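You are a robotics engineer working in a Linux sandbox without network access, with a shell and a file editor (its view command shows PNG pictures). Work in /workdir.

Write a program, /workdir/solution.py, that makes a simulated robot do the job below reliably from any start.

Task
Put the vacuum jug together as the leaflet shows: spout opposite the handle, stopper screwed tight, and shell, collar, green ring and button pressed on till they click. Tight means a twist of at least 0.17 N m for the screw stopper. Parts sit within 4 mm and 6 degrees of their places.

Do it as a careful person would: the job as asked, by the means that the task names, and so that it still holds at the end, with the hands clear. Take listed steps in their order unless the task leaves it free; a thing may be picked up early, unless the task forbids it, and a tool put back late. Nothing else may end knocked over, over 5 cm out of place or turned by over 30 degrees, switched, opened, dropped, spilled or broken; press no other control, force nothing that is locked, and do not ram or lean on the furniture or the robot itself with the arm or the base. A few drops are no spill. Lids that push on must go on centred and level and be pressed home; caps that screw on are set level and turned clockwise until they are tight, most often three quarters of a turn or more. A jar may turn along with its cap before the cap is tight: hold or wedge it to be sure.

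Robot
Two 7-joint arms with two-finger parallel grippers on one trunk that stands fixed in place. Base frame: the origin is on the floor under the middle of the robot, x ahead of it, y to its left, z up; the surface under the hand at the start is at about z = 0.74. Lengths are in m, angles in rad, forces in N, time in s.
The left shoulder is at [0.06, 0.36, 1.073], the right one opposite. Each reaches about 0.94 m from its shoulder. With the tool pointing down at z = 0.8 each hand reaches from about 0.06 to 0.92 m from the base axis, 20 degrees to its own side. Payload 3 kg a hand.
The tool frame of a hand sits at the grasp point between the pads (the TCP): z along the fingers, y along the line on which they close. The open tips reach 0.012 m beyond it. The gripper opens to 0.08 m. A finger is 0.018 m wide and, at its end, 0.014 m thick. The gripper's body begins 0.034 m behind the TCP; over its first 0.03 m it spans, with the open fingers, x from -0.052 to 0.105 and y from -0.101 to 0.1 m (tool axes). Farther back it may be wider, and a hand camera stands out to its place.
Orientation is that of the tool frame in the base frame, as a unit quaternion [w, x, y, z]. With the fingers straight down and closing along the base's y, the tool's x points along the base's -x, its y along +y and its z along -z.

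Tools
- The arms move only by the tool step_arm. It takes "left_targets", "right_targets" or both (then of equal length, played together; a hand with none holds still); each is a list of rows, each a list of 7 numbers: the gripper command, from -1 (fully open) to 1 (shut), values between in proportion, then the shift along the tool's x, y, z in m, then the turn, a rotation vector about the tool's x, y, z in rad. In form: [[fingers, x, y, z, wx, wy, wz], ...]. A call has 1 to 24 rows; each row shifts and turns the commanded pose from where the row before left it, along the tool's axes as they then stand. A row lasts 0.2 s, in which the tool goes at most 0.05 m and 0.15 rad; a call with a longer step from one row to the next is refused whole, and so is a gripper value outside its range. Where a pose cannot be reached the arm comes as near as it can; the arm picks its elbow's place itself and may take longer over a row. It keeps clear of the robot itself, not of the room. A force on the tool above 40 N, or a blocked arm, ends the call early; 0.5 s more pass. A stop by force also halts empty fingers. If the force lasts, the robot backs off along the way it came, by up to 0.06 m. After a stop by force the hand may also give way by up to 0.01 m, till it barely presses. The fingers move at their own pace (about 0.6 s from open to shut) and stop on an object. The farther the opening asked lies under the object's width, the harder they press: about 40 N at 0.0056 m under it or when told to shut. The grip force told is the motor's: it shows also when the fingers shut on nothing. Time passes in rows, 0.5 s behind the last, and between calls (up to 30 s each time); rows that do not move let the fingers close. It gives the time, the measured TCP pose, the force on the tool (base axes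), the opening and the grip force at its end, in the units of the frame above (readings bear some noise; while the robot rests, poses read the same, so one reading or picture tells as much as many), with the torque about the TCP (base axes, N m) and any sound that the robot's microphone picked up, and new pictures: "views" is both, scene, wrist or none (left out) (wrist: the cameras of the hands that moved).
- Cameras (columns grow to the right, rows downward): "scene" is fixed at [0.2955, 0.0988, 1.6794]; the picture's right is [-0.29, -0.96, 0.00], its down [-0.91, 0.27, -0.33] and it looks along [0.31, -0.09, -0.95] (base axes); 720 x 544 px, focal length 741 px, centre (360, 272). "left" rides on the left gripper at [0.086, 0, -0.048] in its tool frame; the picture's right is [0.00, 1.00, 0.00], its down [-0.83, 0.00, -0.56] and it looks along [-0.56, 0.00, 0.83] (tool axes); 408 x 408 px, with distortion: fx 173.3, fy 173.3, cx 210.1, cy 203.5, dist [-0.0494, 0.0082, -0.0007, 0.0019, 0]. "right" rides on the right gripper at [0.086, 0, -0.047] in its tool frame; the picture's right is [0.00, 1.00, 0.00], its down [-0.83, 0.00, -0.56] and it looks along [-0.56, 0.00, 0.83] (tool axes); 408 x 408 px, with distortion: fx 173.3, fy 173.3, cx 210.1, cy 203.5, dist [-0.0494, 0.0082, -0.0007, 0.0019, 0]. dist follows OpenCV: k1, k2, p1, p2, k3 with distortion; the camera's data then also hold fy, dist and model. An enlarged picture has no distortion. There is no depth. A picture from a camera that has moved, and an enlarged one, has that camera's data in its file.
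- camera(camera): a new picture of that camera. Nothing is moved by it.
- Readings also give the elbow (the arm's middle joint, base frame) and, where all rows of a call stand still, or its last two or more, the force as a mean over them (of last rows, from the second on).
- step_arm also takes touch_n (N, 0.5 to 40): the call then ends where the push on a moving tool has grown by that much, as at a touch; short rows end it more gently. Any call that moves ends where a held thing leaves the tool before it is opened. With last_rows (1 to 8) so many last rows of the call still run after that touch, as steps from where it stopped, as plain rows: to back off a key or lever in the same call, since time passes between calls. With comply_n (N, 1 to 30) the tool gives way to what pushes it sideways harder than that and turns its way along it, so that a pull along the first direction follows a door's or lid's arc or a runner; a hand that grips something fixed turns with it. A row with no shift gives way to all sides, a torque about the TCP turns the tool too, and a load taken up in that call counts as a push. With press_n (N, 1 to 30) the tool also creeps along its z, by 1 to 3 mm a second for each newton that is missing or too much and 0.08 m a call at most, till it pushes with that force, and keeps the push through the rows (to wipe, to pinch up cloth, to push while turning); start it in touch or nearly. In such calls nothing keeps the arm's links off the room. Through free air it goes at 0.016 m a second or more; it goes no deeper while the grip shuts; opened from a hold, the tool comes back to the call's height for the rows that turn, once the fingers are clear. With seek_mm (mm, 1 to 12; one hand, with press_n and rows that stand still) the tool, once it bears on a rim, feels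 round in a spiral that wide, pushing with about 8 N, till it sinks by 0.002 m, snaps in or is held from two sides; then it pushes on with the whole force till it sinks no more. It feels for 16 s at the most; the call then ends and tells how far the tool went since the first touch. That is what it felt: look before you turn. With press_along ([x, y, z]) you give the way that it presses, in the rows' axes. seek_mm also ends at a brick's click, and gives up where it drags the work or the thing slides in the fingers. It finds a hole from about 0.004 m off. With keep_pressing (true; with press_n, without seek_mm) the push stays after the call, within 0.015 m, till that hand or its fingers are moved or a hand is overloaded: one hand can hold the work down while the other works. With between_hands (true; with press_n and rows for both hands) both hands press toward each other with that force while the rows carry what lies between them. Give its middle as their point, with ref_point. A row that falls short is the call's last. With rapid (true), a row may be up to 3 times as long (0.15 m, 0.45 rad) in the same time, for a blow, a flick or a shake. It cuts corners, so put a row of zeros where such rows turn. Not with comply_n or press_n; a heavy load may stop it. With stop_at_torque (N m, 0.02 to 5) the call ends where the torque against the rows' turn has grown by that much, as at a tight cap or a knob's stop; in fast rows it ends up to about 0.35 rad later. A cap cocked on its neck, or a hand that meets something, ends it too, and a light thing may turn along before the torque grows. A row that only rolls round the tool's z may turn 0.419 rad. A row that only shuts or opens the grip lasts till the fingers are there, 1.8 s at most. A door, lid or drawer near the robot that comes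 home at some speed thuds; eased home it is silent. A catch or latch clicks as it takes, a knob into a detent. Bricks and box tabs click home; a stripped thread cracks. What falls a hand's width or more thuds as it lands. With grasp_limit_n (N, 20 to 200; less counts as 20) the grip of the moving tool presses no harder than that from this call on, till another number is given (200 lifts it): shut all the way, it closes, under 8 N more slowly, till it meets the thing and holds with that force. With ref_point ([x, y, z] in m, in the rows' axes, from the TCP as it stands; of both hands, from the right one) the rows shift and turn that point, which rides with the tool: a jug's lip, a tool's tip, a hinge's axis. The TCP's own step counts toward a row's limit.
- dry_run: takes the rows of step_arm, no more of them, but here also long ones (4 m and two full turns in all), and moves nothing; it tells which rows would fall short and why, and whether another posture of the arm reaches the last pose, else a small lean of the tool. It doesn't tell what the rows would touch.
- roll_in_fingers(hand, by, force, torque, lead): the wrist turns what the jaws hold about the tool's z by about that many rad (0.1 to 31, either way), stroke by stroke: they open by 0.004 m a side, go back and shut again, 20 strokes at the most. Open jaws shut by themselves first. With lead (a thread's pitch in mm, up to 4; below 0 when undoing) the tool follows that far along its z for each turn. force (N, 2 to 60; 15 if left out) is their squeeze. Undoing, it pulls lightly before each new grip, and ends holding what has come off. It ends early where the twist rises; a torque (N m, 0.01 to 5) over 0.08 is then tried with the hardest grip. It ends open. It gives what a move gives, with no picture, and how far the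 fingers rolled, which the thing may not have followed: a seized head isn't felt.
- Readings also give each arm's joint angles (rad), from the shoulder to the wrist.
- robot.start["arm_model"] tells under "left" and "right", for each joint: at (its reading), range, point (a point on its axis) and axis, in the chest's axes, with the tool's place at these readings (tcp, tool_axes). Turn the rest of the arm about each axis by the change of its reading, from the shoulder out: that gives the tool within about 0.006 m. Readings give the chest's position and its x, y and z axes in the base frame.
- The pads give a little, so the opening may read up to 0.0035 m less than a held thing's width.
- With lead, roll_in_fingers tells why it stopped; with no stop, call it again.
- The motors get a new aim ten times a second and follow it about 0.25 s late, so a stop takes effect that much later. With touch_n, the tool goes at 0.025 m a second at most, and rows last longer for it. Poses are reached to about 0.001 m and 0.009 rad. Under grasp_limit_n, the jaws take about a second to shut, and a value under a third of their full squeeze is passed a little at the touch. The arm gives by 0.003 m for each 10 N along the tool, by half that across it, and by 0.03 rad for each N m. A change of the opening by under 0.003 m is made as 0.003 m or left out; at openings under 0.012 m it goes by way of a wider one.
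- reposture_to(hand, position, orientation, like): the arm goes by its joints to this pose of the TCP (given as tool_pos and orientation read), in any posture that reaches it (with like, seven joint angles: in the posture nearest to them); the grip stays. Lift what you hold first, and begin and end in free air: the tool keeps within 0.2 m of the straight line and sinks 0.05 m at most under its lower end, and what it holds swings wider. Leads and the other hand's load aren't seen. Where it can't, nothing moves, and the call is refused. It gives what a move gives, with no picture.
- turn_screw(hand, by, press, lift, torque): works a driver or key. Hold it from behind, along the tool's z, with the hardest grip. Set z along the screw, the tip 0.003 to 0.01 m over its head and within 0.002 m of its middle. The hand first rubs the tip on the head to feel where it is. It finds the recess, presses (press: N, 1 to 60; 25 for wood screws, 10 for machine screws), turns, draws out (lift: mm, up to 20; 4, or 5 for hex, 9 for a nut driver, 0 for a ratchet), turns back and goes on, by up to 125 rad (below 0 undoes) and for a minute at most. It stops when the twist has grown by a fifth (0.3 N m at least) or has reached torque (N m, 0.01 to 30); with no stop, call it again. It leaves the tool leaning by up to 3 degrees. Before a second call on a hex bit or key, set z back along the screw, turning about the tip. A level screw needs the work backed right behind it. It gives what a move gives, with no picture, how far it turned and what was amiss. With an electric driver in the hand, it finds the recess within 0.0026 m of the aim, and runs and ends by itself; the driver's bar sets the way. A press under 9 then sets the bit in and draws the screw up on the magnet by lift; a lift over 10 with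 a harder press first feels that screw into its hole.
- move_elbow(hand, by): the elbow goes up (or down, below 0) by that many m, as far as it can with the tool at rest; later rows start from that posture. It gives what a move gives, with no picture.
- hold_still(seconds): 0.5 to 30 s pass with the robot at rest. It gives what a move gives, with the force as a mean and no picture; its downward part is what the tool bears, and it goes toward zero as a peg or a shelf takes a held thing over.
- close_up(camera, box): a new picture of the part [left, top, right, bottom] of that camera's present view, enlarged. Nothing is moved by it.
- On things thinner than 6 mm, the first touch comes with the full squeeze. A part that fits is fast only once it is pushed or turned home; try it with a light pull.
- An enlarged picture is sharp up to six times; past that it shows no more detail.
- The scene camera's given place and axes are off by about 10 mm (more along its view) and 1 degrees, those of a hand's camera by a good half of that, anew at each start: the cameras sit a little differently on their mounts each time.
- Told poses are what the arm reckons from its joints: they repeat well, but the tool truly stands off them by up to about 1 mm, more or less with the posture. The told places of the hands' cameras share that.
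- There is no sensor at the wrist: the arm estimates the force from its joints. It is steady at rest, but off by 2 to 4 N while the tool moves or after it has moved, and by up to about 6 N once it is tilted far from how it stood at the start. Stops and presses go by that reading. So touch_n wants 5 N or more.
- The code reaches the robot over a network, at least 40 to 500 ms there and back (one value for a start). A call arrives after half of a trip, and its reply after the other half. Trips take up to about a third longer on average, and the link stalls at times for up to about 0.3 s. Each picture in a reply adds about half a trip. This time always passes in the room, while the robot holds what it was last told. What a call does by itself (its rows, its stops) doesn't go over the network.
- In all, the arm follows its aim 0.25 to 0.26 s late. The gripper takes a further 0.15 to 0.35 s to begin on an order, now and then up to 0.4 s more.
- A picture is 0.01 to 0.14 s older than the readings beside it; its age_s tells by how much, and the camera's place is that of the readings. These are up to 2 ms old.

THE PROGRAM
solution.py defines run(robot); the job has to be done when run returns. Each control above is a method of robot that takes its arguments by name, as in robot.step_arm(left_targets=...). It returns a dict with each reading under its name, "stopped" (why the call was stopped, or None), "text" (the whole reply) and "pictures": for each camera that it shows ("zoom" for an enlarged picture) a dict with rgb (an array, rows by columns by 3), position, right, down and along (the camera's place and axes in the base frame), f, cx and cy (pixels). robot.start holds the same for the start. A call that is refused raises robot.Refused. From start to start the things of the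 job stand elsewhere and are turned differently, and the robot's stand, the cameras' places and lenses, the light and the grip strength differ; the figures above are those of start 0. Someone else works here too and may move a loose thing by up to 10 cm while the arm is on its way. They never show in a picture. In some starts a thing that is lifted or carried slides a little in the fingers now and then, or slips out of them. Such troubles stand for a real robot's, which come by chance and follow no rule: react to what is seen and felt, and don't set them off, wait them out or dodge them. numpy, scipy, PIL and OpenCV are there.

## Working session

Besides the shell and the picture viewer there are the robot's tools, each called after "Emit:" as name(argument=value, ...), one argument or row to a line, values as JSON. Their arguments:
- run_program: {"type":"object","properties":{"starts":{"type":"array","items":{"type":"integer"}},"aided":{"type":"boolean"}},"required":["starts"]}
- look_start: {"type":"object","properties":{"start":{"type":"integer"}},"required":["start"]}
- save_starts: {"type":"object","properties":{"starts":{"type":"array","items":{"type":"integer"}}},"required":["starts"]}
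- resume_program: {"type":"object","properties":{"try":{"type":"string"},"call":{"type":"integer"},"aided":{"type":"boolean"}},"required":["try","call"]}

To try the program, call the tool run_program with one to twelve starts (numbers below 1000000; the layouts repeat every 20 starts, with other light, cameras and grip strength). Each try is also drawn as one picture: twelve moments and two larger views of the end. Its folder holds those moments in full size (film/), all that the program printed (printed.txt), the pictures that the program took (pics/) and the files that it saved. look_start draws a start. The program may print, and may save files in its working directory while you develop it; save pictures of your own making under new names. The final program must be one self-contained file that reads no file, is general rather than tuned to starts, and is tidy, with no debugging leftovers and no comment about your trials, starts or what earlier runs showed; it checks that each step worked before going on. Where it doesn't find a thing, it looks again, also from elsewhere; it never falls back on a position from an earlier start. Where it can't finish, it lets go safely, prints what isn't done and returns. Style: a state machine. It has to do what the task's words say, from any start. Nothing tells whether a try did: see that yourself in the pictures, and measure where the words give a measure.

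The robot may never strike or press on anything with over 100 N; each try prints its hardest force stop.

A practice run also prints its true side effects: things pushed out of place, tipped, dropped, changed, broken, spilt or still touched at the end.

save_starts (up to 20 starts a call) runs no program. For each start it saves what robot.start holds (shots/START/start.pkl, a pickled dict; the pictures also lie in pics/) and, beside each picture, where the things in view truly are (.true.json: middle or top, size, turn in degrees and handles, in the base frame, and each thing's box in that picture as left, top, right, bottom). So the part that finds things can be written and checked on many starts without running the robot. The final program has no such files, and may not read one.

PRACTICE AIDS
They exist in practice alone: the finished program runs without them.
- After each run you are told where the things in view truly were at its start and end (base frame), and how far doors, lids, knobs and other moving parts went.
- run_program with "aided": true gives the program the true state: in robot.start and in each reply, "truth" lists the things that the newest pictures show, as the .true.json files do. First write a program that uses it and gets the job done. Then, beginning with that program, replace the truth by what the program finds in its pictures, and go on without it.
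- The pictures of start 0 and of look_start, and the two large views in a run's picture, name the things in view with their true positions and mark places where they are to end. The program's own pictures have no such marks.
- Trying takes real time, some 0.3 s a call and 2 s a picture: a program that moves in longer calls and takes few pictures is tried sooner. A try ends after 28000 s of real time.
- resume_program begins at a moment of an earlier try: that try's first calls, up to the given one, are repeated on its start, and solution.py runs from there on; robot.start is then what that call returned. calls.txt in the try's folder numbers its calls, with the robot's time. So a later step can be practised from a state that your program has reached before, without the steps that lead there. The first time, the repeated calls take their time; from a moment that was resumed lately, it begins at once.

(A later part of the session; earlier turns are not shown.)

```bash
cd /workdir && cat src/e_*.py src/f_*.py src/g_*.py
```

```text
# ---------------------------------------------------------------- keeping clear

HAND_BOXES = [([-0.053, -0.102, -0.16], [0.053, 0.102, -0.034]), ([0.0, -0.035, -0.12], [0.106, 0.035, -0.033])]
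WRIST_RADIUS = 0.065
PLATE_OFFSET = 0.08
CAMERA_OFFSET = 0.086
AMPLE = 0.03


def distance_to_segment(points, a, b):
    share = np.clip((points - a) @ (b - a) / ((b - a) @ (b - a)), 0, 1)
    return np.linalg.norm(points - a - share[:, None] * (b - a), axis=1).min()


def clearance(arm, tool, opening, obstacles, load=None):
    """The least gap between the arm at this pose and the obstacles (points) or the table.

    load: the points of a held part, in the tool's frame.
    """
    boxes = HAND_BOXES + [([-0.01, -opening / 2 - 0.017, -0.012], [0.01, opening / 2 + 0.017, 0.012]),
                          ([-0.011, -opening / 2 - 0.028, -0.034], [0.011, opening / 2 + 0.028, -0.012])]
    if load is not None:
        boxes.append((load.min(0), load.max(0)))
    low, high = np.array(boxes).transpose(1, 0, 2)
    middles, halves = (low + high) / 2, (high - low) / 2
    gap = (tool.place(middles[:2])[:, 2] - halves[:2] @ np.abs(tool.R[2])).min() - TABLE_Z
    local = tool.local(obstacles)
    local = local[np.all((local > low.min(0) - AMPLE) & (local < high.max(0) + AMPLE), axis=1)]
    if len(local):
        gap = min(gap, np.linalg.norm(np.maximum(np.abs(local[:, None] - middles) - halves, 0), axis=2).min())
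    elbow, wrist, _ = arm.posture(tool)
    root = tool.p - arm.HAND * tool.axis
    plate = wrist + arm.sign * PLATE_OFFSET * unit(np.cross(wrist - arm.shoulder, UP))
    tall = obstacles[obstacles[:, 2] > min(root[2], wrist[2]) - WRIST_RADIUS - AMPLE]
    if len(tall):
        links = [(root, wrist), (wrist, elbow), (plate, (plate + elbow) / 2)]
        gap = min(gap, *(distance_to_segment(tall, a, b) - WRIST_RADIUS for a, b in links))
    return min(float(gap), AMPLE)


def descent_clearance(arm, tool, opening, obstacles, load=None):
    """The least gap on the way down to this pose; below zero if it is out of reach."""
    if not (arm.reaches(tool) and arm.reaches(tool.raised(0.1))):
        return -1.0
    gap = AMPLE
    for lift in (0.0, 0.03, 0.07, 0.12, 0.18):
        if gap > 0:
            gap = min(gap, clearance(arm, tool.raised(lift), opening, obstacles, load))
    return gap


def roomiest(arm, tools, opening, obstacles, load, enough):
    """The handiest of these tool poses that has enough room, else the one with the most; and its gap.

    Poses come first from which the camera can be brought over the same spot.
    """
    def awkwardness(tool):
        overhead = Pose(tool.p - CAMERA_OFFSET * tool.R[:, 0] + 0.05 * UP, tool.R)
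        return abs(arm.posture(tool)[2] + 0.3) + 10 * (not arm.reaches(overhead))

    best, best_gap = None, 0.0
    for tool in sorted(tools, key=awkwardness):
        gap = descent_clearance(arm, tool, opening, obstacles, load)
        if gap > best_gap:
            best, best_gap = tool, gap
        if gap >= enough:
            break
    return best, best_gap


def vantage(arm, point, yaw, obstacles, back, height):
    """A free tool pose that has the camera so far behind a point and at least so high over it, or None."""
    R = tool_down(point, yaw).R
    for lift in np.arange(height, max(height + 0.1, 0.42), 0.02):
        tool = Pose(point - back * heading(yaw) + lift * UP - R @ arm.camera.mount.p, R)
        if descent_clearance(arm, tool, arm.spread, obstacles, arm.load) > 0.015:
            return tool
    return None


def route(arm, goal, obstacles):
    """The lowest way to the goal (up, across and down) that keeps well clear of everything."""
    best, best_gap, load = None, 0.0, arm.load
    for height in np.arange(min(arm.pose.p[2], goal.p[2]), 1.3, 0.03):
        first, last = (pose.raised(max(height - pose.p[2], 0)) for pose in (arm.pose, goal))
        across = arm.sweep(first, last)
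        if not all(arm.reaches(pose, strictly=False) for pose in across):
            continue
        gap = min(clearance(arm, pose, arm.spread, obstacles, load) for pose in [first, *across])
        if load is not None:
            gap = min(gap, *(pose.place(load)[:, 2].min() - TABLE_Z for pose in [first, *across]))
        if gap > best_gap + 0.002:
            best, best_gap = [first, *across, goal], gap
        if best_gap >= 0.018:
            break
    if best is None:
        raise Trouble(f"there is no free way for the {arm.side} arm")
    return best

# ---------------------------------------------------------------- finding things

WORKPLACE = np.array([[0.2, -0.54], [0.86, 0.42]])
HUES = {"cushion": (21, 9), "seal": (211, 16), "ring": (128, 32), "button": (3, 9)}
SEARCH_ORDER = ["seal", "ring", "button", "cushion", "shell", "liner", "collar", "stopper", "basket"]
SHELL_AXIS_Z = TABLE_Z + SHAPES["shell"].radius
HANDLE_DROOP = 0.49


def lying_shell(middle, yaw, hand):
    """The shell on its side, its neck toward yaw and its handle on the table to the left (1) or right (-1)."""
    axis = heading(yaw)
    handle = hand * np.cos(HANDLE_DROOP) * np.cross(UP, axis) - np.sin(HANDLE_DROOP) * UP
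    base = np.r_[middle[:2], SHELL_AXIS_Z] - SHAPES["shell"].middle[2] * axis
    return Pose(base, np.column_stack([-handle, np.cross(handle, axis), axis]))


def cells(area, size):
    """The middles of the squares that cover an area of the table, in rows and columns."""
    x, y = np.meshgrid(*(np.arange(low + size / 2, high + size / 2 - 1e-6, size) for low, high in area.T), indexing="ij")
    return np.stack([x, y, np.full_like(x, TABLE_Z)], -1)


def best_views(views, point, count):
    """The nearest views that show this point."""
    shown = [view for view in views if view.clear[view.index(view.project(point))]]
    return sorted(shown, key=lambda view: np.linalg.norm(view.pose.p - point))[:count]


def scan(views, shape, poses_at, area, size, step):
    """The shape's best match in each square of the area, the likeliest first."""
    found = []
    for middle in cells(area, size).reshape(-1, 3):
        near = best_views(views, middle, 4)
        if near:
            found.append(best_match(near, shape, poses_at(middle), grid(step, [size / 2, size / 2, 0]), step))
    return [pose for pose, _ in sorted(found, key=lambda match: -match[1])]


def colour_share(views, name, pose):
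    """How much of the part's top has the part's colour; for a grey part, how much has no colour."""
    shape = SHAPES[name]
    top = circle(shape.radius - 4 * MM, shape.height - MM, 5 * MM)[0]
    shares = []
    for view in views:
        hsv, seen = view.colours(pose.place(top))
        hue, slack = HUES.get(name, (0, 0))
        right = (np.abs((hsv[:, 0] - hue + 180) % 360 - 180) < slack) & (hsv[:, 1] > 0.2) if slack else hsv[:, 1] < 0.45
        shares += right[seen].tolist()
    return np.mean(shares) if shares else 0.0


def find_leaflet(views):
    area = np.array([[0.5, -0.4], [1.1, 0.4]])
    found = scan(views, LEAFLET, lambda p: [upright(p, yaw) for yaw in np.arange(-0.6, 0.61, 0.06)], area, 0.2, 0.01)
    poses = [pose.turned(by) for pose in found[:3] for by in (-0.03, 0, 0.03)]
    return best_match(views, LEAFLET, poses, grid(0.005, [0.015, 0.015, 0]), 0.006)[0]


def find_part(views, name, taken, area=WORKPLACE, step=4 * MM, base=0.0):
    """The likeliest pose of a part in the area, or None.

    taken: points that other things take up. base: how high over the table the part stands.
    """
    whole, body = SHAPES[name], SHAPES[name].round_part()
    found = scan(views, body, lambda p: [upright(p + base * UP)], area, 15 * step, step)
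    if name == "shell" and not base:
        lying = scan(views, body, lambda p: [lying_shell(p, yaw, 1) for yaw in angles(24)], area, 0.17, 0.012)
        found = found[:6] + lying[:10]
    rated = []
    for pose in found:
        middle, lies = pose.place(body.middle), pose.tilt > 1
        near = best_views(views, middle, 5)
        if len(rated) == 16:
            break
        if not near or np.hypot(*(taken - middle).T[:2]).min() < 0.8 * body.radius or colour_share(near, name, pose) < 0.3:
            continue
        shape = whole if lies else body
        if lies:
            yaws = bearing(pose.axis) + np.arange(-0.15, 0.16, 0.05)
            poses = [lying_shell(middle, yaw, hand) for yaw in yaws for hand in (1, -1)]
            pose, _ = best_match(near, shape, poses, grid(0.003, [0.012, 0.012, 0]), 0.003)
        pose, quality = fit(near, shape, pose, doubt(step, 0, 0, 0.03 * lies), Pose(middle))
        shown = agreement(near, body, pose, np.zeros((1, 3)), 0.7 * step, 3)[0]
        rated.append(((quality + shown) / 2 * min(1, len(near) / 2), pose))
    score, pose = max(rated, key=lambda match: match[0], default=(0, None))
    if score < 0.3:
        return None
    if whole.rods and pose.tilt < 1:
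        pose, _ = turned_to_fit(best_views(views, pose.place(body.middle), 5), whole, pose, np.pi)
    return pose


class TableMap:
    """Where the table is bare, and where things stand on it that are no part of the job."""
    AREA = np.array([[0.1, -0.85], [1.1, 0.6]])
    CELL = 0.005
    SLICE, TALLEST = 0.085, 0.175

    def __init__(self, views, parts, known):
        """The views must hide the known things, whose points are given."""
        self.cells = cells(self.AREA, self.CELL)
        among = np.vstack([line(a.p, b.p, 0.01) for a, b in itertools.combinations(parts, 2)])
        among[:, 2] = TABLE_Z
        plain = [self.like_table(view, among) for view in views]
        beside_known = cKDTree(known[:, :2]).query(self.cells[..., :2], distance_upper_bound=0.015)[0] < 1
        bare, seen = self.votes(views, plain, 0.0)
        table = max(self.patches((bare > seen / 3) | beside_known, 13), key=np.sum)
        rows, cols = (np.flatnonzero(table.sum(axis) > 40) for axis in (1, 0))
        self.outline = self.cells[rows[[0, -1]], cols[[0, -1]], :2]
        whole = cv2.morphologyEx(table.astype(np.uint8), cv2.MORPH_CLOSE, np.ones((5, 5), np.uint8))
        self.room = np.minimum(cv2.distanceTransform(whole, cv2.DIST_L2, 3) * self.CELL, self.margin(self.cells))
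        bare, seen = self.votes(views, plain, self.SLICE)
        self.foreign = np.zeros((0, 3))
        for patch in self.patches((bare == 0) & (seen >= 2) & ~beside_known & (self.margin(self.cells) > 0.12), 4):
            if patch.sum() > 300:
                hull = cv2.convexHull(np.argwhere(patch)[:, ::-1].astype(np.int32))
                grown = cv2.dilate(cv2.fillConvexPoly(patch.astype(np.uint8), hull, 1), np.ones((5, 5), np.uint8))
                points = self.cells[::3, ::3][grown[::3, ::3] > 0]
                self.foreign = np.vstack([self.foreign, *(points + z * UP for z in np.linspace(0.03, self.TALLEST, 6))])

    @staticmethod
    def patches(mask, least_width):
        wide = cv2.morphologyEx(mask.astype(np.uint8), cv2.MORPH_OPEN, np.ones((least_width,) * 2, np.uint8))
        count, labels = cv2.connectedComponents(wide)
        return [labels == label for label in range(1, count)]

    @staticmethod
    def like_table(view, among):
        at = view.index(view.project(among))
        samples = view.tone[at][view.clear[at] > 0]
        if len(samples) < 50:
            return None
        ratio = np.log(view.tone / np.median(samples, axis=0))
        light = ratio.mean(2)
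        tint = np.abs(ratio - light[..., None]).max(2)
        rough = np.linalg.norm(np.concatenate(view.slope, 2), axis=2)
        return (tint < 0.035) & (np.abs(light + 0.05) < 0.3) & (cv2.blur(rough, (3, 3)) < 2.5 * view.faint)

    def votes(self, views, plain, height):
        """For each cell: how many views show the table behind it, and how many show it at all."""
        bare = seen = 0
        for view, mask in zip(views, plain):
            if mask is not None:
                at = view.index(view.project(self.cells + height * UP))
                bare, seen = bare + (mask[at] & view.clear[at]), seen + view.clear[at]
        return bare, seen

    def margin(self, points):
        """How far inside the table's edge the points lie."""
        return np.minimum(points[..., :2] - self.outline[0], self.outline[1] - points[..., :2]).min(-1)

# ---------------------------------------------------------------- planning

# The leaflet's steps in their order.
#   onto:    the part of the jug that this one is aimed at
#   seat:    the height of its base in the finished jug
#   rest:    how far above the seat the hand stops before it presses, screws or lets go
#   entry:   how far above the seat it first meets the jug
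#   grasp:   the height of the tool's centre over its base while it is held
#   width:   its width there
#   squeeze: the grip's force (N); the soft parts are held by the opening alone
#   pusher:  for a part that clicks, the opening at which the fingertips bear on it from above
Step = namedtuple("Step", "onto seat rest entry grasp width squeeze pusher")
STEPS = {
    "cushion": Step("foot", 0.005, 0.0, 0.006, 0.019, 0.0432, 20, None),
    "liner": Step("foot", 0.021, 0.0, 0.013, 0.157, 0.044, 40, None),
    "shell": Step("liner", 0.016, 0.001, 0.018, 0.1675, 0.052, 200, 0.056),
    "seal": Step("liner", 0.179, 0.0, 0.006, 0.0195, 0.0492, 20, None),
    "collar": Step("seal", 0.170, 0.001, 0.023, 0.036, 0.06, 200, 0.04),
    "basket": Step("collar", 0.143, 0.004, 0.075, 0.084, 0.008, 20, None),
    "stopper": Step("collar", 0.198, 0.006, 0.028, 0.034, 0.0512, 200, None),
    "ring": Step("stopper", 0.234, 0.001, 0.008, 0.0145, 0.047, 200, 0.03),
    "button": Step("stopper", 0.233, 0.001, 0.009, 0.0245, 0.028, 200, 0.0),
}
SOFT = ("cushion", "seal")
LEANS = (0.0, -0.25, -0.4, -0.5)
TIGHT, SAFE, ROOMY = 0.002, 0.007, 0.016

# One arm takes a part, holds it so (its pose in the tool's frame) and sets it at the target.
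Move = namedtuple("Move", "name arm hold target fits gap")


def approach_opening(name, pose):
    return STEPS[name].width + (0.018 if pose.tilt > 1 else 0.012)


def grasps(name, pose, lean):
    """The tool poses at which a part can be gripped. A lying shell is taken by its neck, from the side."""
    if pose.tilt > 1:
        tools = [tool_down(pose.place([0, 0, 0.1545 + 0.009 * np.cos(slant) + 0.012 * np.sin(slant)]),
                           bearing(pose.axis) + (side < 0) * np.pi, side * slant)
                 for slant in (0.8, 0.55, 1.05) for side in (1, -1)]
        return [pose.turned(roll) @ pose.inverse() @ tool for roll in {lean, -lean} for tool in tools]
    if name == "collar":
        yaws = pose.yaw + np.add.outer([0, -0.35, 0.35, -0.7, 0.7], [np.pi, 0]).ravel()
    elif name == "shell":
        yaws = pose.yaw + np.outer([1.57, 2.0, 1.1, 2.5, 3.0], [1, -1]).ravel()
    else:
        yaws = angles(36)
    point = pose.place(STEPS[name].grasp * UP) + 0.009 * np.sin(abs(lean)) * UP
    return [tool_down(point, yaw, lean) for yaw in yaws]


def any_way_round(point):
    return [upright(point, yaw) for yaw in angles(18)]


class World:
    """What stands where, and which move comes next. A part that is held or lost has no pose."""

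    def __init__(self, arms):
        self.arms = arms
        self.parts = {}
        self.fitted = ["foot"]
        self.fixtures = np.zeros((0, 3))
        self.table = None
        self.margin = SAFE

    @property
    def to_do(self):
        return [name for name in STEPS if name not in self.fitted]

    def obstacles(self, *without):
        return np.vstack([self.fixtures, *(pose.place(SHAPES[name].cloud)
                                           for name, pose in self.parts.items() if name not in without)])

    def place_jug(self, point, yaw=None):
        """Notes where the jug's axis is, and perhaps where its spout points."""
        yaw = self.parts.get("shell", Pose()).yaw if yaw is None else yaw
        for name in self.fitted:
            self.parts[name] = upright([point[0], point[1], TABLE_Z + (STEPS[name].seat if name in STEPS else 0)], yaw)

    def spout_yaw(self):
        """Where the spout is to point. The handle is kept away from what is still to be picked up."""
        if "shell" in self.fitted:
            return self.parts["shell"].yaw
        around = cKDTree(self.obstacles("foot", "cushion", "liner", "shell")[:, :2])
        return max(angles(24), key=lambda yaw: around.query((self.parts["foot"].p - 0.1 * heading(yaw))[:2])[0])

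    def seats(self, name):
        point = self.parts["foot"].p + STEPS[name].seat * UP
        return [upright(point, self.spout_yaw())] if SHAPES[name].rods else any_way_round(point)

    def spots(self, name):
        """Free places on the table for a part, the best first."""
        shape, jug = SHAPES[name], self.parts["foot"].p
        origin = self.parts[name].place(shape.middle) if name in self.parts else jug
        spots = self.table.cells[::4, ::4][self.table.room[::4, ::4] > shape.radius + 0.05]
        free = cKDTree(self.obstacles(name)[:, :2]).query(spots[:, :2])[0] - shape.radius
        from_jug, carried = (np.hypot(*(spots - point).T[:2]) for point in (jug, origin))
        merit = np.minimum(free, 0.1) + np.minimum(from_jug - shape.radius, 0.17) - 0.1 * (from_jug + carried)
        spots = spots[np.argsort(-merit)[:np.sum(free > 0.03)]]
        for _ in range(12):
            if len(spots):
                yield spots[0]
                spots = spots[np.hypot(*(spots - spots[0]).T[:2]) > 0.07]

    def placing(self, arm, name, hold, targets, fits, enough):
        """The move that sets a held part at the best of the targets."""
        obstacles = self.obstacles(name, *self.fitted * fits)
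        tools = [target @ hold.inverse() for target in targets]
        tool, gap = roomiest(arm, tools, STEPS[name].width + 0.008, obstacles, hold.place(SHAPES[name].cloud), enough)
        return Move(name, arm, hold, tool and tool @ hold, fits, gap)

    def picks(self, name, lean, enough):
        """The ways (arm, hold, gap) to pick a part up, those of the nearer arm first."""
        pose = self.parts[name]
        obstacles = self.obstacles(name, *self.fitted * (apart(pose.p, self.parts["foot"].p) < 0.02))
        tools = grasps(name, pose, lean)
        for arm in sorted(self.arms, key=lambda arm: apart(arm.shoulder, pose.p)):
            for choice in [[tool] for tool in tools] if SHAPES[name].rods else [tools]:
                tool, gap = roomiest(arm, choice, approach_opening(name, pose), obstacles, None, enough)
                if gap >= self.margin:
                    yield arm, tool.inverse() @ pose, gap

    def transfer(self, name, picks, targets, fits, enough):
        """The roomiest move from one of the picks to one of the targets, or None."""
        best = None
        for arm, hold, gap in picks:
            if best is None or gap > best.gap:
                move = self.placing(arm, name, hold, targets, fits, min(gap, enough))
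                if move.gap >= self.margin and (best is None or move.gap > best.gap):
                    best = move._replace(gap=min(gap, move.gap))
            if best and best.gap >= enough:
                break
        return best

    def lifts(self, name):
        """The ways to pick a part up only to set it down again; the hand leans if it must."""
        return next(filter(None, (list(self.picks(name, lean, ROOMY)) for lean in LEANS)), [])

    def relocations(self, name):
        lifts = self.lifts(name)
        for spot in self.spots(name) if lifts else ():
            move = self.transfer(name, lifts, any_way_round(spot), False, ROOMY)
            if move:
                yield move

    def advance(self, name, enough):
        """The move that fits a part, or that stands it up so that it can be fitted; else None."""
        if self.parts[name].tilt < 1:
            return self.transfer(name, self.picks(name, 0.0, enough), self.seats(name), True, enough)
        moves = itertools.islice(self.relocations(name), 4)
        return next((move for move in moves if self.after(name, move.target).advance(name, self.margin)), None)

    def after(self, name, pose, fitted=False):
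        world = copy.copy(self)
        world.parts, world.fitted = {**self.parts, name: pose}, self.fitted + [name] * fitted
        return world

    def hindrances(self):
        """The steps to come that lack room: 1 if the part can at least be moved now, else 2."""
        world, found = self, {}
        for name in self.to_do:
            if not world.advance(name, self.margin):
                found[name] = 1 if self.lifts(name) else 2
            world = world.after(name, world.seats(name)[0], True)
        return found

    def remedy(self, movable):
        """A move that makes room for the steps to come, or None."""
        hindrances = self.hindrances()
        for hindered in hindrances:
            def distance(name):
                return min(apart(self.parts[name].place(SHAPES[name].middle), self.parts[other].p)
                           + 0.05 * (other == "foot") for other in (hindered, "foot"))

            for name in sorted(movable, key=lambda name: (name != hindered, distance(name)))[:4]:
                for move in itertools.islice(self.relocations(name), 3):
                    if sum(self.after(name, move.target).hindrances().values()) < sum(hindrances.values()):
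                        return move
        return None

    def next_move(self):
        for self.margin in (SAFE, TIGHT):
            move = self.advance(self.to_do[0], ROOMY)
            move = self.remedy(self.to_do[1:] if move else self.to_do) or move
            if move:
                return move
        raise Trouble(f"there is no room to get at the {self.to_do[0]}")
```

```bash
cd /workdir && cat src/h_*.py
```

```text
# ---------------------------------------------------------------- the job

SURVEY_STATIONS = [(0.36, 0.28, -0.05), (0.59, 0.28, 0.3), (0.59, 0.05, 0.3), (0.36, 0.05, -0.05)]
CALIBRATION_STATIONS = [(1.6, 0.086, 0.21), (1.2, 0.22, 0.21), (0.2, 0.0, 0.21), (0.2, 0.086, 0.42), (0.0, 0.2, 0.36),
                        (0.0, 0.28, 0.21), (-1.2, 0.22, 0.21), (-2.9, 0.086, 0.21), (-2.9, 0.0, 0.33)]
SHELL_BORE_Z = 0.151
PLAIN = 0.35
SCREW_PRESS, SCREW_TWIST = 14, 0.3
MOST_TROUBLES, MOST_TIME = 14, 1500


class Job:
    """The state machine. A state is a method that returns the next state.

    survey -> calibrate -> locate -> choose -> pick -> carry -> set_aside -> choose
                                                             -> aim -> insert -> press, screw or release -> inspect -> choose
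    Trouble in any state leads to recover.
    """

    def __init__(self, robot):
        self.robot = robot
        self.arms = [Arm(robot, "left"), Arm(robot, "right")]
        self.world = World(self.arms)
        self.views = []
        self.move = None
        self.unchecked = None
        self.jug_lost = False
        self.troubles = 0
        self.faults = {}

    def run(self):
        state = self.survey
        while state:
            try:
                state = state()
            except (Trouble, self.robot.Refused) as trouble:
                print(f"{state.__name__}: {trouble}")
                self.troubles += 1
                state = self.recover if state != self.finish else None
        for name in self.world.to_do:
            print(f"Not done: the {name} is not fitted.")
        for fault in self.faults.values():
            print(f"Not sure: {fault}.")
        if not self.world.to_do and not self.faults:
            print("The jug is put together.")

    # ------------------------------------------------------------ moving and measuring

    def travel(self, goal):
        if np.linalg.norm(goal.p - self.arm.pose.p) + np.linalg.norm(goal.R - self.arm.pose.R) > 1e-6:
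            self.arm.move(*route(self.arm, goal, self.world.obstacles()))

    def park(self, arm):
        goal = tool_down([0.3, 0.56 * arm.sign, 1.15], 0.5 * arm.sign)
        if apart(arm.pose.p, goal.p) > 0.03:
            self.arm = arm
            self.travel(goal)

    def use(self, arm):
        self.park(self.arms[arm is self.arms[0]])
        self.arm = arm

    def overhead(self, name, pose, tool):
        """Where the camera looks straight down on a part, with the hand turned as the tool is."""
        top, yaw = pose.place(SHAPES[name].height * UP), bearing(tool.R[:, 1]) - np.pi / 2
        for back in (0.0, CAMERA_OFFSET / 2, CAMERA_OFFSET):
            found = vantage(self.arm, top, yaw, self.world.obstacles(), back, 0.1)
            if found:
                return found
        return tool.raised(0.15)

    def measure(self, shape, guess, tools, reach, freedom):
        """Looks at a shape from each of the tool poses. Gives its pose, or None if it is not there."""
        self.views = []
        for tool in tools:
            self.travel(tool)
            self.views.append(self.arm.hide_part(self.arm.look_at(shape, guess, max(reach))))
            pose = home_in(self.views, shape, guess, reach)
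            pose, _ = fit(self.views, shape, pose, freedom, Pose(pose.place(shape.middle)))
            if min(fit([view], shape, pose, doubt(0.3 * MM, 0.3 * MM))[1] for view in self.views) < PLAIN:
                return None
        return pose

    def measure_yaw(self, name, pose, reach):
        """Looks at the handle or the spout and gives the part's pose turned to match."""
        view = self.arm.look_at(SHAPES[name], pose, 0.01)
        turned, quality = turned_to_fit([view], SHAPES[name], pose, reach)
        if quality < PLAIN and reach < np.pi:
            turned, quality = turned_to_fit([view], SHAPES[name], pose, np.pi)
        return turned if quality >= PLAIN else pose

    def measure_hold(self):
        """Looks how the part sits in the fingers, since it may have slid."""
        arm = self.arm
        if arm.part == "shell" and arm.hold.axis[2] > -0.99:
            return self.measure_swing()
        shape = CLOSE[arm.part]
        view = arm.look_at(shape, arm.part_pose, 4 * MM)
        sideways, tilt = arm.part not in SOFT, arm.part not in SOFT and shape.height < 0.1
        pose = home_in([view], shape, arm.part_pose, [0, 2 * MM * sideways, 5 * MM], arm.pose.R)
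        pose, quality = fit([view], shape, pose, [0, MM * sideways, MM, 0.01 * tilt, 0.02 * tilt, 0],
                            Pose(pose.place(shape.middle), arm.pose.R))
        if quality < PLAIN and sideways:
            raise Trouble(f"the {arm.part} does not sit right in the fingers")
        if arm.part == "collar":
            pose, _ = turned_to_fit([view], SHAPES["collar"], pose, 0.06)
        arm.hold = arm.pose.inverse() @ pose
        if arm.part == "shell":
            self.measure_skirt()

    def measure_skirt(self):
        """Finds from its lower end how the upright shell hangs."""
        arm = self.arm
        view = arm.look_at(SKIRT, arm.part_pose, 8 * MM)
        pose = arm.part_pose
        neck = Pose(pose.place(SHAPES["shell"].height * UP))
        skirt, _ = fit([view], SKIRT, home_in([view], SKIRT, pose, [8 * MM, 8 * MM, 0]), doubt(MM, 0))
        pose = neck @ Pose(R=turn_between(pose.axis, neck.p - skirt.p)) @ neck.inverse() @ pose
        pose, quality = fit([view], SKIRT, pose, doubt(0, 0, 0.005), neck)
        if quality < PLAIN:
            raise Trouble("the shell does not hang straight")
        arm.hold, self.views = arm.pose.inverse() @ pose, [view]

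    def measure_swing(self):
        """Finds how far the shell, held at a slant, has swung toward plumb between the pads."""
        arm, shape, hinge = self.arm, SHAPES["shell"], Pose([0, 0, 0.005])
        view = arm.look_at(shape, arm.part_pose, 0.05)
        axis, up = arm.hold.axis, arm.pose.R[2]
        plumb = wrap(np.arctan2(up[0], up[2]) - np.arctan2(axis[0], axis[2]))
        poses = [arm.pose @ hinge @ Pose(R=turn([0, swing, 0])) @ hinge.inverse() @ arm.hold
                 for swing in np.arange(min(plumb, 0) - 0.15, max(plumb, 0) + 0.15, 0.03)]
        pose, _ = best_match([view], shape, poses, grid(MM, [4 * MM, 2 * MM, 4 * MM]) @ arm.pose.R.T, MM, 8)
        pose, quality = fit([view], shape, pose, [2 * MM, MM, 2 * MM, 0.03, 0.03, 0.02], arm.pose)
        if quality < PLAIN:
            raise Trouble("the shell does not sit right in the fingers")
        arm.hold = arm.pose.inverse() @ pose

    def line_up(self, goal):
        """Brings the held part to the goal, coming at it anew until the arm lands true."""
        arm = self.arm
        pilot = SHELL_BORE_Z * UP * (arm.part == "shell")
        for attempt in range(8):
            tool = goal @ arm.hold.inverse()
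            aside = Pose(tool.p + 3 * MM * unit(np.cross(tool.p - arm.shoulder, UP)) + 4 * MM * UP, tool.R)
            arm.move(aside, tool.raised(4 * MM), tool, step=0.02)
            self.measure_hold()
            pose, slack = arm.part_pose, 1 + 0.2 * attempt
            lean = np.linalg.norm(pose.axis - goal.axis) * SHAPES[arm.part].height
            if apart(pose.place(pilot), goal.place(pilot)) < 0.3 * MM * slack and lean < MM * slack:
                return

    def push_home(self, most):
        """Pushes down by small steps until there is a click or the force has grown by most; then eases off."""
        arm, idle = self.arm, self.arm.push
        for _ in range(14):
            if arm.clicked or arm.push - idle > most:
                break
            arm.play([arm.row([0, 0, 1.2 * MM])])
        arm.play([arm.row([0, 0, -arm.GIVE * max(arm.push - idle, 0)])])

    def let_go(self):
        arm, name = self.arm, self.move.name
        arm.part = None
        arm.grip(STEPS[name].width + (0.007 if arm.pose.tilt > 3 else 0.018))
        arm.move(arm.pose @ Pose([0, 0, -0.045]), step=0.02)

    # ------------------------------------------------------------ states: finding things

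    def survey(self):
        """Takes pictures of the whole table, from other angles each time."""
        yaw = (0.0, 0.4, -0.4)[self.troubles % 3]
        self.views = []
        for arm in sorted(self.arms, key=lambda arm: arm is not self.arm):
            self.use(arm)
            arm.set_fingers(arm.WIDEST)
            for x, y, pitch in SURVEY_STATIONS:
                self.travel(tool_down([x, y * arm.sign - 0.01, 1.1], yaw, pitch))
                self.views.append(arm.look_around())
        return self.locate if all(arm.camera.calibrated for arm in self.arms) else self.calibrate

    def calibrate(self):
        """Looks at the foot from many sides to learn how each camera sits on its hand."""
        self.world.fixtures = find_leaflet(self.views).place(LEAFLET.cloud)
        foot, shape = find_part(self.views, "foot", self.world.fixtures, step=8 * MM), SHAPES["foot"]
        if foot is None:
            raise Trouble("the foot is not to be seen")
        for arm in sorted(self.arms, key=lambda arm: arm is not self.arm):
            if arm.camera.calibrated:
                continue
            self.use(arm)
            views, mounts = [], []
            for roll, back, height in CALIBRATION_STATIONS:
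                yaw = bearing(foot.p - arm.shoulder) + arm.sign * roll
                tool = vantage(arm, foot.place(shape.height * UP), yaw, self.world.fixtures, back, height)
                if tool:
                    self.travel(tool)
                    views.append(arm.look_at(shape, foot, 0.02))
                    mounts.append(arm.pose.inverse() @ views[-1].told)
            foot, agreeing = calibrate(arm.camera, views, foot) if views else (foot, 0)
            if agreeing < max(3, 0.7 * len(views)):
                arm.camera.fix = Pose()
                raise Trouble("the views of the foot do not agree")
            arm.camera.mount = Pose(np.mean([mount.p for mount in mounts], 0),
                                    Rotation.from_matrix([mount.R for mount in mounts]).mean().as_matrix())
            arm.camera.calibrated = True
        self.world.place_jug(foot.p)
        return self.locate

    def find_jug(self, taken):
        """Looks in the views for the jug round its last place."""
        world = self.world
        name = [name for name in ("foot", "liner", "shell") if name in world.fitted][-1]
        last = world.parts[name].p
        pose = find_part(self.views, name, taken, last[:2] + [[-0.15], [0.15]], base=last[2] - TABLE_Z)
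        if pose is None:
            raise Trouble("the jug is not to be seen")
        world.place_jug(pose.p, pose.yaw)
        self.jug_lost = False

    def locate(self):
        """Finds the leaflet, the loose parts and the free table in the survey's pictures."""
        world, views = self.world, self.views
        leaflet = find_leaflet(views)
        known = [leaflet.place(LEAFLET.cloud)]
        if self.jug_lost:
            self.find_jug(known[0])
        for view in views:
            view.hide(leaflet.place(LEAFLET.hull))
        parts = {}
        for name in world.fitted + [name for name in SEARCH_ORDER if name in world.to_do and name != self.unchecked]:
            pose = world.parts[name] if name in world.fitted else find_part(views, name, np.vstack(known))
            if pose is None:
                raise Trouble(f"the {name} is not to be seen")
            parts[name] = pose
            known.append(pose.place(SHAPES[name].cloud))
            for view in views:
                view.hide(pose.place(SHAPES[name].hull))
        if world.table is None:
            world.table = TableMap(views, parts.values(), np.vstack(known))
        world.parts, world.fixtures = parts, np.vstack([known[0], world.table.foreign])
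        return self.choose

    def seek_jug(self):
        """With a part in the hand, looks from high up for where the jug has gone."""
        arm, world = self.arm, self.world
        jug = world.parts["foot"].p
        top = max(world.parts[name].p[2] + SHAPES[name].height for name in world.fitted)
        height = top - TABLE_Z + 0.16 + SHAPES[arm.part].height
        self.views = []
        for swing, back in ((0.9, 0.0), (0.3, 0.2), (0.0, -0.08), (-0.9, 0.1), (-1.8, 0.0)):
            yaw = bearing(jug - arm.shoulder) + arm.sign * swing + 0.3 * (self.troubles % 2)
            tool = vantage(arm, jug, yaw, world.obstacles(), back, max(height, 0.3))
            if tool:
                self.travel(arm.pose.at_height(max(arm.pose.p[2], tool.p[2])))
                self.travel(tool)
                self.views.append(arm.hide_part(arm.look_around()))
        self.find_jug(world.obstacles(*world.fitted))
        return self.carry

    # ------------------------------------------------------------ states: moving a part

    def choose(self):
        if self.unchecked:
            return self.inspect
        if not self.world.to_do or self.arm.time > MOST_TIME:
            return self.finish
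        self.move = self.world.next_move()
        return self.pick

    def pick(self):
        world, (name, arm, hold) = self.world, self.move[:3]
        self.use(arm)
        pose, step = world.parts[name], STEPS[name]
        tool, opening = pose @ hold.inverse(), approach_opening(name, pose)
        arm.set_fingers(opening)
        if pose.tilt > 1:
            seen = self.measure(SHAPES[name], pose, [tool.raised(0.14), tool.raised(0.07)],
                                [0.008, 0.008, 0], doubt(2 * MM, 0, 0, 0.03))
        else:
            seen = self.measure(CLOSE[name], pose, [self.overhead(name, pose, tool), tool.raised(0.045)],
                                [0.008, 0.008, 0.002], doubt(MM, MM))
        if seen is None:
            raise Trouble(f"the {name} is no longer where it was")
        if name == "collar":
            seen = self.measure_yaw(name, seen, 0.2)
        tool = seen.at_height(pose.p[2]) @ hold.inverse()
        arm.move(tool.raised(0.035), step=0.02)
        if arm.descend(arm.pose.p[2] - tool.p[2], 0.005) > 3 * MM:
            raise Trouble(f"something is in the way over the {name}")
        arm.grip(step.width - 0.006 if name == "seal" else 0, grasp_limit_n=step.squeeze)
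        if not (arm.gripping and -0.008 < arm.opening - step.width < 0.002):
            raise Trouble(f"the fingers have missed the {name}")
        arm.part, arm.hold = name, arm.pose.inverse() @ seen
        arm.hold.p[1] -= arm.hold.place(CLOSE[name].middle)[1]
        del world.parts[name]
        arm.move(arm.pose.raised(0.16 if pose.tilt > 1 else 0.03), step=0.012)
        self.measure_hold()
        return self.carry

    def carry(self):
        """Decides, by how the part really sits in the hand, how it is to be set down."""
        arm, world, name = self.arm, self.world, self.arm.part
        if self.move.fits:
            move = world.placing(arm, name, arm.hold, world.seats(name), True, ROOMY)
            if move.target:
                self.move = move
                return self.aim
        for spot in itertools.chain([] if self.move.fits else [self.move.target.p], world.spots(name)):
            move = world.placing(arm, name, arm.hold, [self.move.target.at_height(TABLE_Z)] * (spot is self.move.target.p), False, ROOMY)
            if move.gap < SAFE:
                move = world.placing(arm, name, arm.hold, any_way_round(spot), False, ROOMY)
            if move.gap >= TIGHT:
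                self.move = move
                return self.set_aside
        raise Trouble(f"there is no place for the {name}")

    def set_aside(self):
        arm, name, target = self.arm, self.move.name, self.move.target
        for _ in range(3):
            self.travel(target.raised(0.03) @ arm.hold.inverse())
            self.measure_hold()
            if arm.part_pose.tilt < 0.03:
                break
        arm.move(target.raised(0.012) @ arm.hold.inverse(), step=0.01)
        arm.descend(arm.part_pose.p[2] - TABLE_Z + 3 * MM, 1.5 * MM)
        pose = arm.part_pose
        if pose.p[2] > TABLE_Z + 5 * MM:
            self.move = self.move._replace(target=upright(list(self.world.spots(name))[self.troubles % 3]))
            raise Trouble(f"something is in the way under the {name}")
        self.world.parts[name] = upright(pose.p, pose.yaw).at_height(TABLE_Z)
        self.let_go()
        return self.choose

    # ------------------------------------------------------------ states: fitting a part

    def aim(self):
        """Measures, with the hand that holds the part, where the jug stands."""
        arm, world, name, target = self.arm, self.world, self.move.name, self.move.target
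        step = STEPS[name]
        tool, onto = target @ arm.hold.inverse(), world.parts[step.onto]
        tools = [self.overhead(step.onto, onto, tool)] + [tool.raised(step.entry + 0.02)] * (name != "shell")
        seen = self.measure(FITTED[step.onto], onto, tools, [0.006, 0.006, 0.002], doubt(MM, MM))
        if seen is None:
            self.jug_lost = True
            raise Trouble("the jug is no longer where it was")
        world.place_jug(seen.p)
        self.move = self.move._replace(target=Pose(seen.at_height(target.p[2]).p, target.R))
        return self.sleeve if name == "shell" else self.insert

    def sleeve(self):
        """Lowers the shell over the liner, and aims its neck at the liner's and its skirt at the foot."""
        arm, target, foot = self.arm, self.move.target, self.world.parts["foot"]
        self.travel(target.raised(0.182) @ arm.hold.inverse())
        self.measure_hold()
        arm.move(target.raised(0.175) @ arm.hold.inverse())
        if arm.descend(0.13, 0.005) > 3 * MM:
            raise Trouble("the shell does not go over the liner")
        self.measure_hold()
        self.views[0].hide(arm.part_pose.place(SHAPES["shell"].hull))
        shape = SHAPES["foot"]
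        seen, quality = fit(self.views, shape, home_in(self.views, shape, foot, [3 * MM, 3 * MM, 0]), doubt(MM, 0))
        if quality >= PLAIN:
            base = seen.at_height(target.p[2]).p
            leaning = turn_between(UP, target.place(SHELL_BORE_Z * UP) - base)
            self.move = self.move._replace(target=Pose(base, leaning @ target.R))
        return self.insert

    def insert(self):
        arm, name, target = self.arm, self.move.name, self.move.target
        step = STEPS[name]
        arm.clicked = False
        self.line_up(target.raised(step.entry + 3 * MM))
        for feel in (False, True):
            if feel:
                arm.play([arm.row()] * 2, press_n=8, seek_mm=3)
            arm.descend(arm.part_pose.p[2] - target.p[2] + 2 * MM, 1.5 * MM)
            if arm.part_pose.p[2] - target.p[2] < step.rest + 3 * MM:
                arm.part, self.unchecked = None, name
                return self.screw if name == "stopper" else self.release if step.pusher is None else self.press
        raise Trouble(f"the {name} does not go in")

    def press(self):
        """Presses the part on till it clicks: in the grip, and if that slips, with the fingertips."""
        arm, name = self.arm, self.move.name
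        self.push_home(28)
        if not arm.clicked:
            self.let_go()
            arm.grip(STEPS[name].pusher)
            arm.descend(0.06, 1.5 * MM)
            self.push_home(33)
            arm.move(arm.pose.raised(0.04), step=0.02)
        if not arm.clicked:
            self.faults[name] = f"the {name} was pressed on but no click was heard"
        return self.release if arm.gripping else self.inspect

    def screw(self):
        """Turns the stopper clockwise till it is tight. Pressing on it keeps the jug from turning along."""
        arm, seat = self.arm, self.move.target
        idle, turned = self.mean_twist(), 0.0
        self.faults["stopper"] = "the stopper was not felt to be tight"
        while turned < 20:
            if arm.roll_left(1) < 0.2 or not arm.gripping:
                arm.grip(0.064)
                yaw = bearing(arm.pose.R[:, 1]) - np.pi / 2
                start = tool_down(seat.p + 0.037 * UP, yaw)
                arm.move(start.at_height(max(start.p[2], arm.pose.p[2])))
                arm.move(*(start.turned(-by) for by in np.linspace(0, arm.roll_left(-1), 40)))
                arm.grip(0, grasp_limit_n=200)
            count = int(np.clip(arm.roll_left(1) / 0.1, 1, 8))
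            arm.play([arm.row(spin=[0, 0, 0.1])] * count, press_n=SCREW_PRESS, keep_pressing=True, stop_at_torque=SCREW_TWIST)
            turned += 0.1 * count
            if arm.twist - idle > SCREW_TWIST / 2 and self.mean_twist(press_n=SCREW_PRESS, keep_pressing=True) - idle > SCREW_TWIST:
                del self.faults["stopper"]
                break
            if arm.roll_left(1) < 0.2:
                arm.play([arm.row([0, 0, -arm.GIVE * SCREW_PRESS])])
        arm.play([arm.row([0, 0, -arm.GIVE * SCREW_PRESS])])
        return self.release

    def mean_twist(self, **options):
        readings = []
        for _ in range(4):
            self.arm.play([self.arm.row()] * 2, **options)
            readings.append(self.arm.twist)
        return np.mean(readings)

    def release(self):
        self.let_go()
        return self.inspect

    def inspect(self):
        """Checks from two sides that the part sits level and at its height."""
        world, name = self.world, self.unchecked
        seat, tool = self.move.target, self.move.target @ self.move.hold.inverse()
        yaw = bearing(self.arm.pose.R[:, 1]) - np.pi / 2
        world.parts[name] = seat = upright(seat.p, seat.yaw)
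        tools = [tool_down(tool.p + 0.045 * UP, yaw), self.overhead(name, seat, tool_down(tool.p, yaw))]
        seen = self.measure(FITTED[name], seat.raised(3 * MM), tools, [0.004, 0.004, 0.007], doubt(MM, MM, 0.03))
        if seen is None:
            del world.parts[name]
            self.unchecked = None
            raise Trouble(f"the {name} is not to be seen in the jug")
        if seen.p[2] - seat.p[2] > 2.5 * MM or seen.tilt > 0.07:
            world.parts[name] = upright(seen.p, seat.yaw)
            self.unchecked = None
            self.troubles += 1
            return self.choose
        if name == "collar":
            seen = self.measure_yaw(name, upright(seen.p, seat.yaw), 0.2)
        world.fitted.append(name)
        self.unchecked = None
        if name in ("shell", "collar", "stopper"):
            axis = Pose(seen.at_height(world.parts["shell"].p[2]).p, world.parts["shell"].R)
            world.place_jug(seen.p, self.measure_yaw("shell", axis, 0.5).yaw)
        if name == "collar" and abs(wrap(seen.yaw - world.parts["shell"].yaw)) > 0.1:
            self.faults["spout"] = "the spout does not seem to be opposite the handle"
        return self.choose

    # ------------------------------------------------------------ states: when something has gone wrong

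    def recover(self):
        """Gets the hand clear, and takes the job up again where that can be done."""
        arm = self.arm
        if self.troubles > MOST_TROUBLES or arm.time > MOST_TIME:
            return self.finish
        arm.play([arm.row()] * 3)
        if not arm.part:
            arm.grip(min(arm.opening + 0.008, arm.WIDEST))
        if arm.pose.p[2] < 1.0 + 0.1 * (arm.part == "shell"):
            arm.move(arm.pose.raised(0.2 if arm.part == "shell" else 0.1), step=0.02)
        if arm.part:
            return self.seek_jug if self.jug_lost else self.carry
        return self.inspect if self.unchecked else self.survey

    def finish(self):
        if self.arm.part:
            self.move = self.move._replace(fits=False, target=upright(next(self.world.spots(self.arm.part))))
            self.carry()()
        for arm in sorted(self.arms, key=lambda arm: arm is not self.arm):
            self.park(arm)


def run(robot):
    Job(robot).run()
```

Emit:
run_program(
  starts=[40,41],
)

```text
start 40: the program ran to its end; ended at 1362 s after 633 calls; force stops 0; side effects: none; picture: runs/026_start40/film.png
truly, at the start (base frame, m): jug foot middle [0.626, 0.016, 0.757], turned -93.0 degrees; liner cushion middle [0.533, -0.083, 0.748], turned -13.0 degrees; mirrored flask liner middle [0.714, 0.221, 0.822], turned -39.0 degrees; neck seal middle [0.466, 0.048, 0.747], turned 33.0 degrees; tea leaf basket middle [0.677, -0.076, 0.781], turned 84.0 degrees; steel jug shell middle [0.553, 0.23, 0.781], turned -96.0 degrees; spout collar middle [0.57, -0.178, 0.763], turned -103.0 degrees; screw stopper middle [0.376, 0.086, 0.762], turned 160.0 degrees; marker ring middle [0.474, -0.192, 0.745], turned 4.0 degrees; pouring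 button middle [0.619, -0.075, 0.751], turned 175.0 degrees; jug leaflet middle [0.847, -0.083, 0.873], turned -94.0 degrees; oval serving board middle [0.668, -0.51, 0.832], turned -90.0 degrees; oval serving board middle [0.726, -0.51, 0.832], turned -90.0 degrees; oval serving board middle [0.784, -0.51, 0.832], turned -90.0 degrees; board holder middle [0.754, -0.51, 0.777], turned -90.0 degrees; oval serving board middle [0.842, -0.51, 0.832], turned -90.0 degrees
truly, at the end (base frame, m): jug foot middle [0.63, 0.017, 0.757], turned -95.0 degrees; mirrored flask liner middle [0.63, 0.017, 0.843], turned -58.0 degrees; neck seal middle [0.47, 0.039, 0.747], turned -5.0 degrees; tea leaf basket middle [0.403, -0.067, 0.782], turned 104.0 degrees; steel jug shell middle [0.627, 0.042, 0.84], turned -82.0 degrees; spout collar middle [0.57, -0.178, 0.763], turned -103.0 degrees; screw stopper middle [0.376, 0.086, 0.762], turned 160.0 degrees; marker ring middle [0.474, -0.192, 0.745], turned 4.0 degrees; pouring button middle [0.524, -0.327, 0.751], turned -84.0 degrees
solution.py:1686: RuntimeWarning: invalid value encountered in arccos
  say('%s c%d t%.0f'%(name,s.robot.n,s.robot.t),*([m.name,m.arm.side,'fits' if m.fits else m.target.p[:2],'gap %d'%(m.gap*1e3),'lean %.2f'%np.arccos(-m.hold.axis[2])] if name in('pick','aim','set_aside') else []))
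pick: the fingers have missed the seal
pick: the fingers have missed the seal
aim: the seal has left the fingers
pick: the fingers have missed the seal
pick: the seal has left the fingers
pick: the fingers have missed the seal
pick: the fingers have missed the seal
pick: the fingers have missed the seal
pick: the fingers have missed the seal
pick: the fingers have missed the seal
pick: the seal has left the fingers
pick: the seal is no longer where it was
pick: the fingers have missed the seal
pick: the seal has left the fingers
pick: the seal has left the fingers
Not done: the seal is not fitted.
Not done: the collar is not fitted.
Not done: the basket is not fitted.
Not done: the stopper is not fitted.
Not done: the ring is not fitted.
Not done: the button is not fitted.
calls 633 t 1362

start 41: the program ran to its end; ended at 1384 s after 642 calls; force stops 0; side effects: none; picture: runs/026_start41/film.png
truly, at the start (base frame, m): jug foot middle [0.324, -0.055, 0.757], turned 61.0 degrees; liner cushion middle [0.53, 0.083, 0.748], turned 151.0 degrees; mirrored flask liner middle [0.599, 0.24, 0.822], turned -15.0 degrees; neck seal middle [0.575, -0.079, 0.747], turned 168.0 degrees; tea leaf basket middle [0.416, -0.197, 0.781], turned 159.0 degrees; steel jug shell middle [0.371, 0.163, 0.781], turned 72.0 degrees; spout collar middle [0.472, -0.087, 0.763], turned -145.0 degrees; screw stopper middle [0.304, -0.266, 0.762], turned 76.0 degrees; marker ring middle [0.452, 0.013, 0.745], turned 79.0 degrees; pouring button middle [0.569, -0.283, 0.751], turned 155.0 degrees; oval serving board middle [0.568, -0.51, 0.832], turned -90.0 degrees; oval serving board middle [0.626, -0.51, 0.832], turned -90.0 degrees; oval serving board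 middle [0.684, -0.51, 0.832], turned -90.0 degrees; jug leaflet middle [0.794, -0.012, 0.873], turned -89.0 degrees; oval serving board middle [0.742, -0.51, 0.832], turned -90.0 degrees; board holder middle [0.654, -0.51, 0.777], turned -90.0 degrees
truly, at the end (base frame, m): jug foot middle [0.325, -0.056, 0.757], turned 61.0 degrees; mirrored flask liner middle [0.326, -0.057, 0.843], turned -55.0 degrees; neck seal middle [0.584, 0.025, 0.747], turned 115.0 degrees; tea leaf basket middle [0.416, -0.197, 0.781], turned 159.0 degrees; steel jug shell middle [0.31, -0.037, 0.84], turned -53.0 degrees; spout collar middle [0.394, -0.391, 0.763], turned -160.0 degrees; screw stopper middle [0.304, -0.266, 0.762], turned 76.0 degrees; marker ring middle [0.523, -0.188, 0.745], turned 180.0 degrees; pouring button middle [0.484, -0.287, 0.751], turned 154.0 degrees; oval serving board middle [0.568, -0.51, 0.832], turned -90.0 degrees
solution.py:1686: RuntimeWarning: invalid value encountered in arccos
  say('%s c%d t%.0f'%(name,s.robot.n,s.robot.t),*([m.name,m.arm.side,'fits' if m.fits else m.target.p[:2],'gap %d'%(m.gap*1e3),'lean %.2f'%np.arccos(-m.hold.axis[2])] if name in('pick','aim','set_aside') else []))
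pick: the shell has left the fingers
pick: the shell has left the fingers
pick: the seal is no longer where it was
pick: the fingers have missed the seal
pick: the fingers have missed the seal
pick: the fingers have missed the seal
pick: the fingers have missed the seal
aim: the seal has left the fingers
pick: the fingers have missed the seal
pick: the seal has left the fingers
pick: the seal has left the fingers
pick: the seal has left the fingers
pick: the seal has left the fingers
pick: the seal has left the fingers
pick: the fingers have missed the seal
Not done: the seal is not fitted.
Not done: the collar is not fitted.
Not done: the basket is not fitted.
Not done: the stopper is not fitted.
Not done: the ring is not fitted.
Not done: the button is not fitted.
calls 642 t 1384
```

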